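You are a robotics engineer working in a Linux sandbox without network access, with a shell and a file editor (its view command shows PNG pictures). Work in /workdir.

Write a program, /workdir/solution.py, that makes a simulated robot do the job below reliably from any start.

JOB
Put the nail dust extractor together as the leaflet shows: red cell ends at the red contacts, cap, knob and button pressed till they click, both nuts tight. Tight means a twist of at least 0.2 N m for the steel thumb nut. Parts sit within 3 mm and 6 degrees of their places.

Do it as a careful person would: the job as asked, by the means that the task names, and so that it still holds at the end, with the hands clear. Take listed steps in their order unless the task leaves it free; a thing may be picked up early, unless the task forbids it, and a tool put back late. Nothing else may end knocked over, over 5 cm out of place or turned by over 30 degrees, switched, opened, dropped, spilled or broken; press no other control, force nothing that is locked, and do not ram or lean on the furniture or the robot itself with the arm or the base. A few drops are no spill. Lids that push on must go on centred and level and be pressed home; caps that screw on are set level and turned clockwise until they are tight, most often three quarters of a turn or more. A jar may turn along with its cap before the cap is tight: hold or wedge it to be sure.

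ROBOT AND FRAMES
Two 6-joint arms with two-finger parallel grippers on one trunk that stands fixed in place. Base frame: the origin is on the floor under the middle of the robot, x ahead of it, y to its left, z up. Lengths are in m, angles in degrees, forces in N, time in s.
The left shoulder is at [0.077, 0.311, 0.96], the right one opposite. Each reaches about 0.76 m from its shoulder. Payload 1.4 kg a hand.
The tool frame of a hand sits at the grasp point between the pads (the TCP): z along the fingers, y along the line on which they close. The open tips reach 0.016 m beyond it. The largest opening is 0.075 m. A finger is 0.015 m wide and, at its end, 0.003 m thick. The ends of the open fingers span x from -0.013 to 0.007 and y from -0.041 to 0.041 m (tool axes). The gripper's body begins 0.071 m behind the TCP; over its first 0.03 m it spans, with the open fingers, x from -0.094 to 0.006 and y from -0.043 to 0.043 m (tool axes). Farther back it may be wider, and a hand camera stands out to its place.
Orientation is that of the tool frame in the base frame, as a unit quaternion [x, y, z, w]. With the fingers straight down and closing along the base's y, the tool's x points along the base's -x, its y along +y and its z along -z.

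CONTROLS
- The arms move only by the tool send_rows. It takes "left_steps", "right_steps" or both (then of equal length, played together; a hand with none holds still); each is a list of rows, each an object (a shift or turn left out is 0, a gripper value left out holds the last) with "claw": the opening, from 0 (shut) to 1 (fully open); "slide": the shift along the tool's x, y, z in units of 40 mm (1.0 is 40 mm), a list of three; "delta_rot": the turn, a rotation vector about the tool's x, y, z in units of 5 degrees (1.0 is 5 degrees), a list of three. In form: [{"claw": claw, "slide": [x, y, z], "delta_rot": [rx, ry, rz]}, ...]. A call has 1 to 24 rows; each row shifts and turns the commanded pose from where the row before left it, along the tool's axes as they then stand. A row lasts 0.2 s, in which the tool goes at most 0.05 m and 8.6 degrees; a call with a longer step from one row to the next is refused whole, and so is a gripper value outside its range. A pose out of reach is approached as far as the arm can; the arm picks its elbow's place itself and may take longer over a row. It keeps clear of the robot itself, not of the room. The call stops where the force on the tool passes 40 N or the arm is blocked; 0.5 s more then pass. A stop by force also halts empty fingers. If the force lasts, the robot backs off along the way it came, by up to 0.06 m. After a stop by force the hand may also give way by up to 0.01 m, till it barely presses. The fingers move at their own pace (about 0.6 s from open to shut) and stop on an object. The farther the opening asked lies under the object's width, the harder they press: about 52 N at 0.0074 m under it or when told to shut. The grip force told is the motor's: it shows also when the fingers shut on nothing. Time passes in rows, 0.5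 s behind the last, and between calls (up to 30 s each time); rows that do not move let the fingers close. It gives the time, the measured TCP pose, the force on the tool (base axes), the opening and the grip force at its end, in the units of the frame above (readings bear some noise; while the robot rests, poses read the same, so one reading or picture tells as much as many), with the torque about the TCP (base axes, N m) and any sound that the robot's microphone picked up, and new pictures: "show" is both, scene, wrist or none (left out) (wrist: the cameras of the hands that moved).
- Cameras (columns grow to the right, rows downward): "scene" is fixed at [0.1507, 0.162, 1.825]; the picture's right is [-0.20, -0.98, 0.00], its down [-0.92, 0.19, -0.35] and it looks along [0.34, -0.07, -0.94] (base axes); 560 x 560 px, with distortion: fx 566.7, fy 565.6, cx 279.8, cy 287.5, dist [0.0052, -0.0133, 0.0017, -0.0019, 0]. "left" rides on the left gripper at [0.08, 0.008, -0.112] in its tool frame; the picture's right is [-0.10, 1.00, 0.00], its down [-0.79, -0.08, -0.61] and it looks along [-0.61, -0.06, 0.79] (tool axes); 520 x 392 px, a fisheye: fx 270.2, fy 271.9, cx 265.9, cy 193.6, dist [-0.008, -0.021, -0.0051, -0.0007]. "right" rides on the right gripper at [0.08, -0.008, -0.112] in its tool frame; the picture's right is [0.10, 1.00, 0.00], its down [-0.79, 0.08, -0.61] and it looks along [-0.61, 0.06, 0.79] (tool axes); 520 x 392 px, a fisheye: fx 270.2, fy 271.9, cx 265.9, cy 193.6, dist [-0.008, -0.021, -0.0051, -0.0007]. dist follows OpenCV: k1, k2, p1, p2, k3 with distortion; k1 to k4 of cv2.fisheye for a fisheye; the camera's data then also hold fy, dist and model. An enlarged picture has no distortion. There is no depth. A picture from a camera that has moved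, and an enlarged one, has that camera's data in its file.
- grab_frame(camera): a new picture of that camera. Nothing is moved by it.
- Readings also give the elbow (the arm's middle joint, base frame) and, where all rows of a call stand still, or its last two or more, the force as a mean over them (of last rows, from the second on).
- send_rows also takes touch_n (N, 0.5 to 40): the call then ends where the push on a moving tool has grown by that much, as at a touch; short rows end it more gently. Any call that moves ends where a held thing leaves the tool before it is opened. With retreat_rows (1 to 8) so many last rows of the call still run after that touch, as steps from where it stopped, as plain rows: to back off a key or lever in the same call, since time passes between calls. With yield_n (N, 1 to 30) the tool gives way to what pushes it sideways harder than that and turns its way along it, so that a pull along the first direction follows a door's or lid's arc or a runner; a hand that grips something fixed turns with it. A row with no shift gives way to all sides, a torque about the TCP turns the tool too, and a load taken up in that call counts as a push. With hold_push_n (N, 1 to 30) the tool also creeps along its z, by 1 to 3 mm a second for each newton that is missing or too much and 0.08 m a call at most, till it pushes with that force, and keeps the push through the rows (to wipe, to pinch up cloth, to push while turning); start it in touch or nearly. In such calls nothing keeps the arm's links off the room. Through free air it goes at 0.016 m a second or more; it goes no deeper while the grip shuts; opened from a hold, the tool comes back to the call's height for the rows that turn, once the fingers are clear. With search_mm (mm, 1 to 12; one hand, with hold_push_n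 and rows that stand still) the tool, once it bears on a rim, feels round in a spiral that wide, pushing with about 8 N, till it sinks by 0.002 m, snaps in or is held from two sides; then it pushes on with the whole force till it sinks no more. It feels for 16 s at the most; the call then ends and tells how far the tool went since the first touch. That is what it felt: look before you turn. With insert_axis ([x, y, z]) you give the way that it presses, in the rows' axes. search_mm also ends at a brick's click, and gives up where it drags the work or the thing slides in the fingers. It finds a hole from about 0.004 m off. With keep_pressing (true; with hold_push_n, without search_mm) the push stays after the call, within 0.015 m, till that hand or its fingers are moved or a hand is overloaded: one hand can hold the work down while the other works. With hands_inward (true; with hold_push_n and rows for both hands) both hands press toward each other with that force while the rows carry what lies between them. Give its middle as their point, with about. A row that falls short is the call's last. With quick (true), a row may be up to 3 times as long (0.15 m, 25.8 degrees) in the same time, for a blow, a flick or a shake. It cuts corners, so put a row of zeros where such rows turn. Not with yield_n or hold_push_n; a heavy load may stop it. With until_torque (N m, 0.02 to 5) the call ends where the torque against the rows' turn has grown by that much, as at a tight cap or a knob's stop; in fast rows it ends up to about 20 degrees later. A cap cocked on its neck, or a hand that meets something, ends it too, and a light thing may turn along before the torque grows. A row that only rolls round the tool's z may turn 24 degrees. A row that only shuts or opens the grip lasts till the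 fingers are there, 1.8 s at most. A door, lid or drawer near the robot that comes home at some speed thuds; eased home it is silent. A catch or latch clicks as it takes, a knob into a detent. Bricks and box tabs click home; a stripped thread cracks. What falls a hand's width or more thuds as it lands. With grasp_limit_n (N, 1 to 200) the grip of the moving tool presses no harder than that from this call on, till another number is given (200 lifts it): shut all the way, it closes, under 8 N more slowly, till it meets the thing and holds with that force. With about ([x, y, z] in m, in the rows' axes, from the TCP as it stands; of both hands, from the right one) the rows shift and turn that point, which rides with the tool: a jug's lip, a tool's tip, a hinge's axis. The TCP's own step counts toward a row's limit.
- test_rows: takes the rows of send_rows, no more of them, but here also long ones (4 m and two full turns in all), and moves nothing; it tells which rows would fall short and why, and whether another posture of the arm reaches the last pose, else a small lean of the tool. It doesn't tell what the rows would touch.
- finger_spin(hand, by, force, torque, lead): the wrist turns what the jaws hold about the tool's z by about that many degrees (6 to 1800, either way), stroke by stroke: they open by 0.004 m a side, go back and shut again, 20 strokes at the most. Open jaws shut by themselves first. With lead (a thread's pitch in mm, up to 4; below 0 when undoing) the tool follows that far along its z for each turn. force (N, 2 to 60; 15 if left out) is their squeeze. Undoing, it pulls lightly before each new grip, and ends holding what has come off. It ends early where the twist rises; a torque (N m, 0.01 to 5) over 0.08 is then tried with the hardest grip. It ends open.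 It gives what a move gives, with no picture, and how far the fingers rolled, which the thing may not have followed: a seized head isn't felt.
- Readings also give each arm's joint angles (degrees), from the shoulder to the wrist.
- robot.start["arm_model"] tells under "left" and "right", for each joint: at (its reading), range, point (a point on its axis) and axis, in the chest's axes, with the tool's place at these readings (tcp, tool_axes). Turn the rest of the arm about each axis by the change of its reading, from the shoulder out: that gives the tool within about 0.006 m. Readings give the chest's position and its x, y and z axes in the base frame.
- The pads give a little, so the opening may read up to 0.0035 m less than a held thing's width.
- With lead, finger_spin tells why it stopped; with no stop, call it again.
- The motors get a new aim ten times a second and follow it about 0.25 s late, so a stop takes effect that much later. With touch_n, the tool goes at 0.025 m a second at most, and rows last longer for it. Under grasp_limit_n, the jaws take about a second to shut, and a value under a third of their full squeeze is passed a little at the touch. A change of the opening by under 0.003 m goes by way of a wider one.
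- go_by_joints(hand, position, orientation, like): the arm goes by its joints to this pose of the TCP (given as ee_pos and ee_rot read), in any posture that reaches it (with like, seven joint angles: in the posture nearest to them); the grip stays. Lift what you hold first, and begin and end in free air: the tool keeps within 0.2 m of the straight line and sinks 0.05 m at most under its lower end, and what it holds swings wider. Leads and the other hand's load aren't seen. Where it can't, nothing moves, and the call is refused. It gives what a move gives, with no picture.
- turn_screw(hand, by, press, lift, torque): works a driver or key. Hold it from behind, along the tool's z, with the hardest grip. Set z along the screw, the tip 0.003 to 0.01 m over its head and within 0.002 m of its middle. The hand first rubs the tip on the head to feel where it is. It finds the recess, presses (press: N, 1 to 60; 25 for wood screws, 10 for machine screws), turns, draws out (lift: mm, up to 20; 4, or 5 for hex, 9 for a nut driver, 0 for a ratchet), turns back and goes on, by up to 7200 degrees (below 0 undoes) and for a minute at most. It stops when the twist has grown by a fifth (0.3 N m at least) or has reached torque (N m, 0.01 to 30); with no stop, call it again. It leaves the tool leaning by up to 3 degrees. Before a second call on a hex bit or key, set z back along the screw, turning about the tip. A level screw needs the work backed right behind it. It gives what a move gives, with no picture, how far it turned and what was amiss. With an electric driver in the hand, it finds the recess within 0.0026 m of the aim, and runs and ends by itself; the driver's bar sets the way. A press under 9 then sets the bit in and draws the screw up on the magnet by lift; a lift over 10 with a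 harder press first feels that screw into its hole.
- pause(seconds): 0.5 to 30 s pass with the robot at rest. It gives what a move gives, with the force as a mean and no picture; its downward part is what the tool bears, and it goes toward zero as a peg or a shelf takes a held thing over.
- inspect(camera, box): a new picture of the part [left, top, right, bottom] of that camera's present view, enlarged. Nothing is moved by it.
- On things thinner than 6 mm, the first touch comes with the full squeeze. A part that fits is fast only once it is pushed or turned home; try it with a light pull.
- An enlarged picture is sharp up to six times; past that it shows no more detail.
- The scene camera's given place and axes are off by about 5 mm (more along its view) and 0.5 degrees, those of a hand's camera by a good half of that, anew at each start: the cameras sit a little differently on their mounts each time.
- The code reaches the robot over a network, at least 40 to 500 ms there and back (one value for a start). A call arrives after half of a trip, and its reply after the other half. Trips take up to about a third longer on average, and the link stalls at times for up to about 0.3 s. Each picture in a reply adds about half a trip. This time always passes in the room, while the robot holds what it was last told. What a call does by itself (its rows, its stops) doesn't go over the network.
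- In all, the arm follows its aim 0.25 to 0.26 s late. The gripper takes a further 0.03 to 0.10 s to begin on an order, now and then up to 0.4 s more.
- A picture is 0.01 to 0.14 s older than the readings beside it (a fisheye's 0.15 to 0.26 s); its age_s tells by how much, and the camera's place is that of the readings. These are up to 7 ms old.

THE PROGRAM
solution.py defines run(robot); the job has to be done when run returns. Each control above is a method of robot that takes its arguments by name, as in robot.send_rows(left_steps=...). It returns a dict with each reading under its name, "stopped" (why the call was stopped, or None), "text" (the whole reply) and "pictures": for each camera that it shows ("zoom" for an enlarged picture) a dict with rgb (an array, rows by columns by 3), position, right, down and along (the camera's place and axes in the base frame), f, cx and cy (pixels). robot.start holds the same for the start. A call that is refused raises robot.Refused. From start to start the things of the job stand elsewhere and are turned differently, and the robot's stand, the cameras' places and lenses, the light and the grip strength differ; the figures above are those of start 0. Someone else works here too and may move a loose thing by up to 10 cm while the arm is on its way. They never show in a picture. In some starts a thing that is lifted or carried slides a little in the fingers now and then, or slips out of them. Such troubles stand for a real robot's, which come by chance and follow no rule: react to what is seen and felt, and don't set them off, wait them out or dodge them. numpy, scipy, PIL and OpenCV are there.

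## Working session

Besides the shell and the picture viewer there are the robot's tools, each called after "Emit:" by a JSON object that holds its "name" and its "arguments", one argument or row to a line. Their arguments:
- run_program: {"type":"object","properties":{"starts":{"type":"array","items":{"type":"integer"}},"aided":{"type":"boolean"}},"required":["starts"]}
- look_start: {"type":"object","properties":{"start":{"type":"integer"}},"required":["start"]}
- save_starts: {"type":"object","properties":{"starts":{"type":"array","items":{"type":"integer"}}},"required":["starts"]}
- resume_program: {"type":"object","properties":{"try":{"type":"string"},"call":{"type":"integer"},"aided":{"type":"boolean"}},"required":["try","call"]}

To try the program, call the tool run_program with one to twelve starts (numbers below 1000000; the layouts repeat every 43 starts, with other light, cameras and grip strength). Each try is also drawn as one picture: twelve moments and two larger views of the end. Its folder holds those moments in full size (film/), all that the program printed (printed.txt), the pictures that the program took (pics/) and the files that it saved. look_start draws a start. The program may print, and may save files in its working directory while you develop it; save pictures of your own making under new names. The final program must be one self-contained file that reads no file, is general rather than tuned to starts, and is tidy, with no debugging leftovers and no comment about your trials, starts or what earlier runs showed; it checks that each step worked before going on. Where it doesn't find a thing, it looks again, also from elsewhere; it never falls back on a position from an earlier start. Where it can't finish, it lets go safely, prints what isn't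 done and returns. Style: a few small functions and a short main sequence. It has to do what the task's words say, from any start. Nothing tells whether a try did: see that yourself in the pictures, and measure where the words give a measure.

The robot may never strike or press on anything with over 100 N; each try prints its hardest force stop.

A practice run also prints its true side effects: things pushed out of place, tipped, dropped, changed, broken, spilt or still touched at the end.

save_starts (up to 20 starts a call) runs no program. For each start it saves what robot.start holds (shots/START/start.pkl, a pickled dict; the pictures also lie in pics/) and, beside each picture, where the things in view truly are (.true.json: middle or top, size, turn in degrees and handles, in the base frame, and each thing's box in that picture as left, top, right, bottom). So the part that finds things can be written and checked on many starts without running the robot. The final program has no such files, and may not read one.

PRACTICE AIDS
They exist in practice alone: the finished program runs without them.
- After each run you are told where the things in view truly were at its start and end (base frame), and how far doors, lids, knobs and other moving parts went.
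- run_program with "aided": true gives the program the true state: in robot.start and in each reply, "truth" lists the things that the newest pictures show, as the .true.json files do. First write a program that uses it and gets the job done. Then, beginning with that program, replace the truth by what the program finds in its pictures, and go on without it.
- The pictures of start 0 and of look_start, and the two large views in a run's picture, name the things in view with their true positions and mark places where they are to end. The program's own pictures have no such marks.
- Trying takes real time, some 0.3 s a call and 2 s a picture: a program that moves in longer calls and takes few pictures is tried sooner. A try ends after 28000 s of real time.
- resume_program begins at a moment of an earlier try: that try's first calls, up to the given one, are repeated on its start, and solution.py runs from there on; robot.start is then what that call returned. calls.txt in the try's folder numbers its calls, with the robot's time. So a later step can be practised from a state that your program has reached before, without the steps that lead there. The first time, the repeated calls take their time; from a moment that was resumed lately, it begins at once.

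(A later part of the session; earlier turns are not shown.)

View /tmp/m.png

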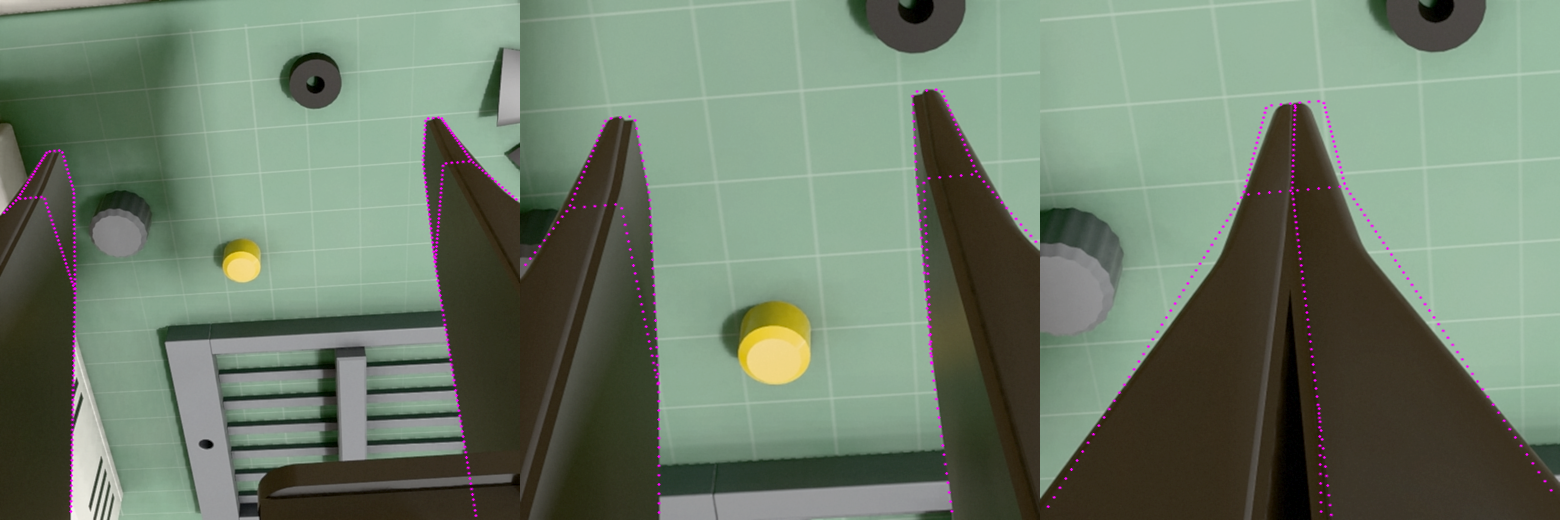

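```bash
cd /workdir; ls; ls dev runs; wc -l dev/*.py
```

```text
dev
lay.py
lay2.py
pics
runs
shots
solution.py
start0
dev:
__pycache__
dbg.py
f1.py
g.py
k.py
kin0.py
m1.py
m2.py
m3.py
m4.py
m5.py
m6.py
m7.py
mont.py
v.py
x1.py

runs:
002_start0
003_start0
004_start0
004_start1
004_start2
004_start3
005_start16
005_start17
006_start12
006_start18
006_start19
   45 dev/dbg.py
    2 dev/f1.py
    9 dev/g.py
   63 dev/k.py
   22 dev/kin0.py
   36 dev/m1.py
   49 dev/m2.py
   69 dev/m3.py
   38 dev/m4.py
   19 dev/m5.py
   45 dev/m6.py
   15 dev/m7.py
   14 dev/mont.py
  183 dev/v.py
   35 dev/x1.py
  644 total
```

```bash
cd /workdir/dev; cat k.py; cat v.py
```

```text
import numpy as np
import cv2
from scipy.spatial.transform import Rotation

def rot(x=0.0, y=0.0, z=0.0):
    return cv2.Rodrigues(np.array([x, y, z], float))[0]

def frame(p=(0, 0, 0), R=None):
    T = np.eye(4)
    T[:3, 3] = p
    if R is not None:
        T[:3, :3] = R
    return T

def rotvec(R):
    return Rotation.from_matrix(R).as_rotvec()

inv = np.linalg.inv
DEG = np.pi / 180
DOWN = np.diag([-1.0, 1.0, -1.0])
BASE = {"left": np.array([0.06, 0.3, 0.96]), "right": np.array([0.06, -0.3, 0.96])}
UPPER, FORE, BEND = 0.264, np.hypot(0.245, 0.06), np.arctan2(0.06, 0.245)
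WRIST = np.array([0.044, 0, 0.1663])
LOW = np.array([-140, -80, 16, -86, -80, -116]) * DEG
HIGH = np.array([140, 112, 170, 86, 80, 116]) * DEG

def forward(side, q):
    turn = rot(z=q[0])
    a, b, c = q[1], q[1] + q[2] - BEND, q[1] + q[2] + q[3]
    reach = 0.02 + UPPER * np.sin(a) + FORE * np.sin(b) + 0.074 * np.sin(c)
    height = UPPER * np.cos(a) + FORE * np.cos(b) + 0.074 * np.cos(c)
    R = turn @ rot(y=c - np.pi) @ rot(x=q[4]) @ rot(z=q[5]) @ DOWN
    return frame(BASE[side] + turn @ [reach, 0, height] + R @ WRIST, R)

def inverse(side, T):
    w = T[:3, 3] - T[:3, :3] @ WRIST - BASE[side]
    yaw = np.arctan2(w[1], w[0])
    M = rot(z=-yaw) @ T[:3, :3] @ DOWN
    pitch, lean, roll = np.arctan2(M[0, 2], M[2, 2]), -np.arcsin(M[1, 2]), np.arctan2(M[1, 0], M[1, 1])
    r, h = np.hypot(w[0], w[1]) - 0.02 + 0.074 * np.sin(pitch), w[2] + 0.074 * np.cos(pitch)
    e = np.arccos(np.clip((r * r + h * h - UPPER ** 2 - FORE ** 2) / (2 * UPPER * FORE), -1, 1))
    a = np.arctan2(r, h) - np.arctan2(FORE * np.sin(e), UPPER + FORE * np.cos(e))
    return np.array([yaw, a, e + BEND, pitch + np.pi - a - e - BEND, lean, roll])

def read_pose(r, side):
    return frame(r[side + "_ee_pos"], Rotation.from_quat(r[side + "_ee_rot"]).as_matrix())

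def read_q(r, side):
    j = np.array(r[side + "_joint angles"]) * DEG
    s = 1 if side == "left" else -1
    return np.array([-s * j[0], j[1], j[3], j[4], s * (j[5] - np.pi / 2), s * j[6]])

def hand_pose(p, yaw=0.0, tilt=0.0):
    return frame(p, rot(z=yaw) @ rot(y=-tilt) @ DOWN)

def row(A, B):
    D = inv(A) @ B
    return {"slide": (D[:3, 3] / 0.04).tolist(), "delta_rot": (rotvec(D[:3, :3]) / (5 * DEG)).tolist()}

def line(A, B, step=0.04, turn=7 * DEG):
    v = rotvec(A[:3, :3].T @ B[:3, :3])
    n = int(max(np.linalg.norm(B[:3, 3] - A[:3, 3]) / step, np.linalg.norm(v) / turn)) + 1
    return [frame(A[:3, 3] + (B[:3, 3] - A[:3, 3]) * t, A[:3, :3] @ rot(*(v * t))) for t in np.arange(1, n + 1) / n]
from k import *

def apply(T, points):
    return points @ T[:3, :3].T + T[:3, 3]

def unit(v):
    return v / (np.linalg.norm(v, axis=-1, keepdims=True) + 1e-12)

def box(x, y, z0, z1, at=(0, 0), top=None):
    """A block with half sides x, y (top: those of its upper face), in mm."""
    signs = np.array([[1, 1], [-1, 1], [-1, -1], [1, -1]])
    return np.array([np.c_[signs * half + at, [z] * 4] for half, z in (((x, y), z0), (top or (x, y), z1))]) / 1000

def drum(r, z0, z1, at=(0, 0), top=None, n=24):
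    """A cylinder or cone, in mm."""
    a = np.arange(n) * 2 * np.pi / n
    ring = np.c_[np.cos(a), np.sin(a)]
    return np.array([np.c_[ring * s + at, [z] * n] for s, z in ((r, z0), (top or r, z1))]) / 1000

class Shape:
    """Convex solids, with points sampled along their edges."""

    def __init__(self, solids, spacing=0.002, like=None):
        self.solids, ends, faces, planes, self.first = solids, [], [], [], []
        for low, high in solids:
            middle, nxt = (low + high).mean(0) / 2, np.roll(np.arange(len(low)), -1)
            anchors = np.vstack([low, low[0], high[0]])
            caps = [np.cross(ring[1] - ring[0], ring[2] - ring[1]) for ring in (low, high)]
            normals = unit(1e6 * np.vstack([np.cross(high[nxt] - low, high - low[nxt]), *caps]))
            normals *= np.sign(np.sum(normals * (anchors - middle), 1))[:, None]
            sides, flat = normals[:-2], np.ones_like(low)
            self.first.append(sum(map(len, planes)))
            planes.append(np.c_[normals, np.sum(normals * anchors, 1)])
            ends += [np.stack(e, 1) for e in ((low, low[nxt]), (high, high[nxt]), (low[nxt], high[nxt]))]
            faces += [np.stack(f, 1) for f in ((sides, flat * normals[-2]), (sides, flat * normals[-1]), (sides, sides[nxt]))]
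        self.planes, ends, faces = np.vstack(planes), np.vstack(ends), np.vstack(faces)
        run = ends[:, 1] - ends[:, 0]
        length = np.linalg.norm(run, axis=1)
        self.count = like.count if like else np.where(length > 3e-4, np.maximum(1, np.round(length / spacing)), 0).astype(int)
        edge = np.repeat(np.arange(len(run)), self.count)
        share = np.concatenate([(np.arange(n) + 0.5) / n for n in self.count if n])
        self.points, self.ways, self.faces = ends[edge, 0] + run[edge] * share[:, None], unit(run[edge]), faces[edge]
        self.sharp = np.sum(self.faces[:, 0] * self.faces[:, 1], 1) < 0.8

    def hides(self, eye, points, grow=-1e-4):
        """Which of the points lie behind a solid, seen from the eye."""
        normals = self.planes[:, :3].T.astype(np.float32)
        height = points.astype(np.float32) @ normals - (self.planes[:, 3] + grow).astype(np.float32)
        rate = (eye - points).astype(np.float32) @ normals + 1e-12
        t = -height / rate
        enter = np.maximum.reduceat(np.where(rate < 0, t, 0), self.first, axis=1)
        leave = np.minimum.reduceat(np.where(rate > 0, t, 1), self.first, axis=1)
        return np.any(np.maximum(enter, 0) < np.minimum(leave, 1), axis=1)

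    def outline(self, eye):
        """Indices of the edge points that face the eye."""
        front = np.einsum("nkj,nj->nk", self.faces, unit(eye - self.points)) > 0
        return np.flatnonzero((front[:, 0] != front[:, 1]) | (front.all(1) & self.sharp))

class View:
    """A picture without distortion, its camera's pose, and what is known to be in the way."""

    def __init__(self, picture, pose=None, blockers=()):
        self.rgb, self.f, self.centre = picture["rgb"], picture["f"], np.array([picture["cx"], picture["cy"]])
        self.pose, self.blockers = camera_pose(picture) if pose is None else pose, list(blockers)
        self.tone = cv2.GaussianBlur(np.log(self.rgb.astype(np.float32) + 25), (0, 0), 1.0)

    def project(self, points):
        c = apply(inv(self.pose), points)
        return c[..., :2] / np.maximum(c[..., 2:], 1e-3) * self.f + self.centre

    def rays(self, pixels):
        return np.c_[(pixels - self.centre) / self.f, np.ones(len(pixels))] @ self.pose[:3, :3].T

    def edges(self, shape, T, most=600):
        """The shape's visible edge points: index, place, pixel and the picture's normal there."""
        eye = apply(inv(T), self.pose[:3, 3])
        i = shape.outline(eye)
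        uv = self.project(apply(T, shape.points[i]))
        i = i[np.all((uv > 3) & (uv < np.array(self.rgb.shape[1::-1]) - 4), 1)]
        i = i[::len(i) // (2 * most) + 1]
        i = i[~shape.hides(eye, shape.points[i])]
        for other, where, grow in self.blockers:
            i = i[~other.hides(apply(inv(where), self.pose[:3, 3]), apply(inv(where) @ T, shape.points[i]), grow)]
        points = apply(T, shape.points[i])
        uv = self.project(points)
        way = unit(self.project(points + 1e-3 * shape.ways[i] @ T[:3, :3].T) - uv)
        return i, points, uv, way[:, ::-1] * [1, -1]

    def peaks(self, uv, normal, span):
        """Offsets and strengths of the picture's edges along each normal."""
        s = np.arange(-span - 2, span + 3, dtype=np.float32)
        line = uv[:, None] + s[:, None] * normal[:, None]
        along = normal[:, None, ::-1] * [2, -2]
        a, b, c = (sample(self.tone, line + k * along) for k in (-1, 0, 1))
        mean = (a + b + c) / 3
        g = np.linalg.norm(mean[:, 2:] - mean[:, :-2], axis=2) / 2
        across = np.linalg.norm(a - c, axis=2)[:, 2:-2] / 4
        left, mid, right = g[:, :-2], g[:, 1:-1], g[:, 2:]
        clean = np.maximum(mid - 1.5 * across - 0.006, 0) * ((mid > left) & (mid >= right))
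        shift = np.clip(0.5 * (right - left) / (2 * mid - left - right + 1e-9), -0.5, 0.5)
        return s[2:-2] + shift, clean / (clean + 0.03)

    def slopes(self, points, normal, pivot):
        """Pixels along the normal for each metre of shift and each radian of turn about the pivot."""
        c = apply(inv(self.pose), points)
        g = np.c_[normal, -np.sum(normal * c[:, :2], 1) / c[:, 2]] * (self.f / c[:, 2:]) @ self.pose[:3, :3].T
        return np.c_[g, np.cross(points - pivot, g)]

def camera_pose(picture):
    u, _, v = np.linalg.svd(np.array([picture["right"], picture["down"], picture["along"]]).T)
    return frame(picture["position"], u @ v)

def sample(image, uv):
    return cv2.remap(image, uv.astype(np.float32), None, cv2.INTER_LINEAR, borderMode=cv2.BORDER_REPLICATE)

def moved(T, step):
    return frame(T[:3, 3] + step[:3], rot(*step[3:]) @ T[:3, :3])

def offset(T, origin):
    return np.r_[T[:3, 3] - origin[:3, 3], rotvec(T[:3, :3] @ origin[:3, :3].T)]

def matches(places, strengths, guess, width):
    """The likely edge for each point, and how far to trust it."""
    w = strengths * np.exp(-0.5 * ((places - guess[:, None]) / width) ** 2)
    total = w.sum(1)
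    return (w * places).sum(1) / (total + 1e-9), total / (total + 0.25)

def fit(shape, T, views, firm, widths=(8, 4, 2, 1.2), prior=None):
    """Refine a pose till the shape's edges lie on the pictures'; firm is the prior's information matrix."""
    prior, support, info = T if prior is None else prior, 0.0, firm
    for width in widths:
        rows, span = [], int(2.5 * widths[0] if width == widths[0] else 3 * width + 2)
        for view in views:
            _, points, uv, normal = view.edges(shape, T)
            if len(uv):
                places, strengths = view.peaks(uv, normal, span)
                rows.append((view.slopes(points, normal, T[:3, 3]), places, strengths))
        if sum(len(r[0]) for r in rows) < 12:
            return T, 0.0, firm
        J, places, strengths = map(np.concatenate, zip(*rows))
        step, away = np.zeros(6), offset(T, prior)
        for _ in range(6):
            aim, trust = matches(places, strengths, J @ step, width)
            weight = trust / (width ** 2 * max(4, len(J) / 25))
            info = (J.T * weight) @ J + firm
            step = np.linalg.solve(info, J.T @ (weight * aim) - firm @ away)
        T, support = moved(T, step), trust.mean()
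    return T, support, info

def firmness(shift, turn):
    return np.diag(1 / np.r_[np.broadcast_to(shift, 3), np.broadcast_to(turn, 3) * DEG] ** 2)

def plan_view(view, centre, half, cell):
    """The picture laid out on the level plane through the centre, and where it shows that plane."""
    s = np.arange(-half, half + 1) * cell
    points = centre + np.stack([*np.meshgrid(s, s), np.zeros((len(s),) * 2)], -1)
    uv = view.project(points)
    known = np.all((uv > 1) & (uv < np.array(view.rgb.shape[1::-1]) - 2), -1)
    pixel = np.linalg.norm(centre - view.pose[:3, 3]) / view.f
    return sample(cv2.GaussianBlur(view.rgb.astype(np.float32), (0, 0), max(0.5, 0.5 * cell / pixel)), uv), known

def edge_field(rgb, known):
    """Edges as vectors of twice their normal's angle, at most 1 long."""
    tone = np.log(rgb + 25)
    gx, gy = (cv2.Sobel(tone, -1, *k, scale=1 / 8) for k in ((1, 0), (0, 1)))
    field = np.dstack([np.sum(gx * gx - gy * gy, 2), np.sum(2 * gx * gy, 2)])
    field /= np.linalg.norm(field, axis=2, keepdims=True) + 0.05 ** 2
    return cv2.GaussianBlur(field * cv2.erode(known.astype(np.uint8), None)[..., None], (0, 0), 0.8)

def stencil(shape, T, eye, centre, half, cell):
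    """The edge field that the shape would give in a plan view."""
    local = apply(inv(T), eye)
    i = shape.outline(local)
    i = i[::len(i) // 800 + 1]
    i = i[~shape.hides(local, shape.points[i])]
    points = apply(T, np.stack([shape.points[i], shape.points[i] + 1e-3 * shape.ways[i]]))
    flat = (eye + (points - eye) * (centre[2] - eye[2]) / (points[..., 2:] - eye[2]) - centre)[..., :2] / cell
    x, y = unit(flat[1] - flat[0]).T
    col, row = np.clip(np.round(flat[0]).astype(int) + half, 0, 2 * half).T
    out = np.zeros((2 * half + 1, 2 * half + 1, 2), np.float32)
    np.add.at(out, (row, col), np.c_[y * y - x * x, -2 * x * y] / max(len(i), 1))
    return out
```

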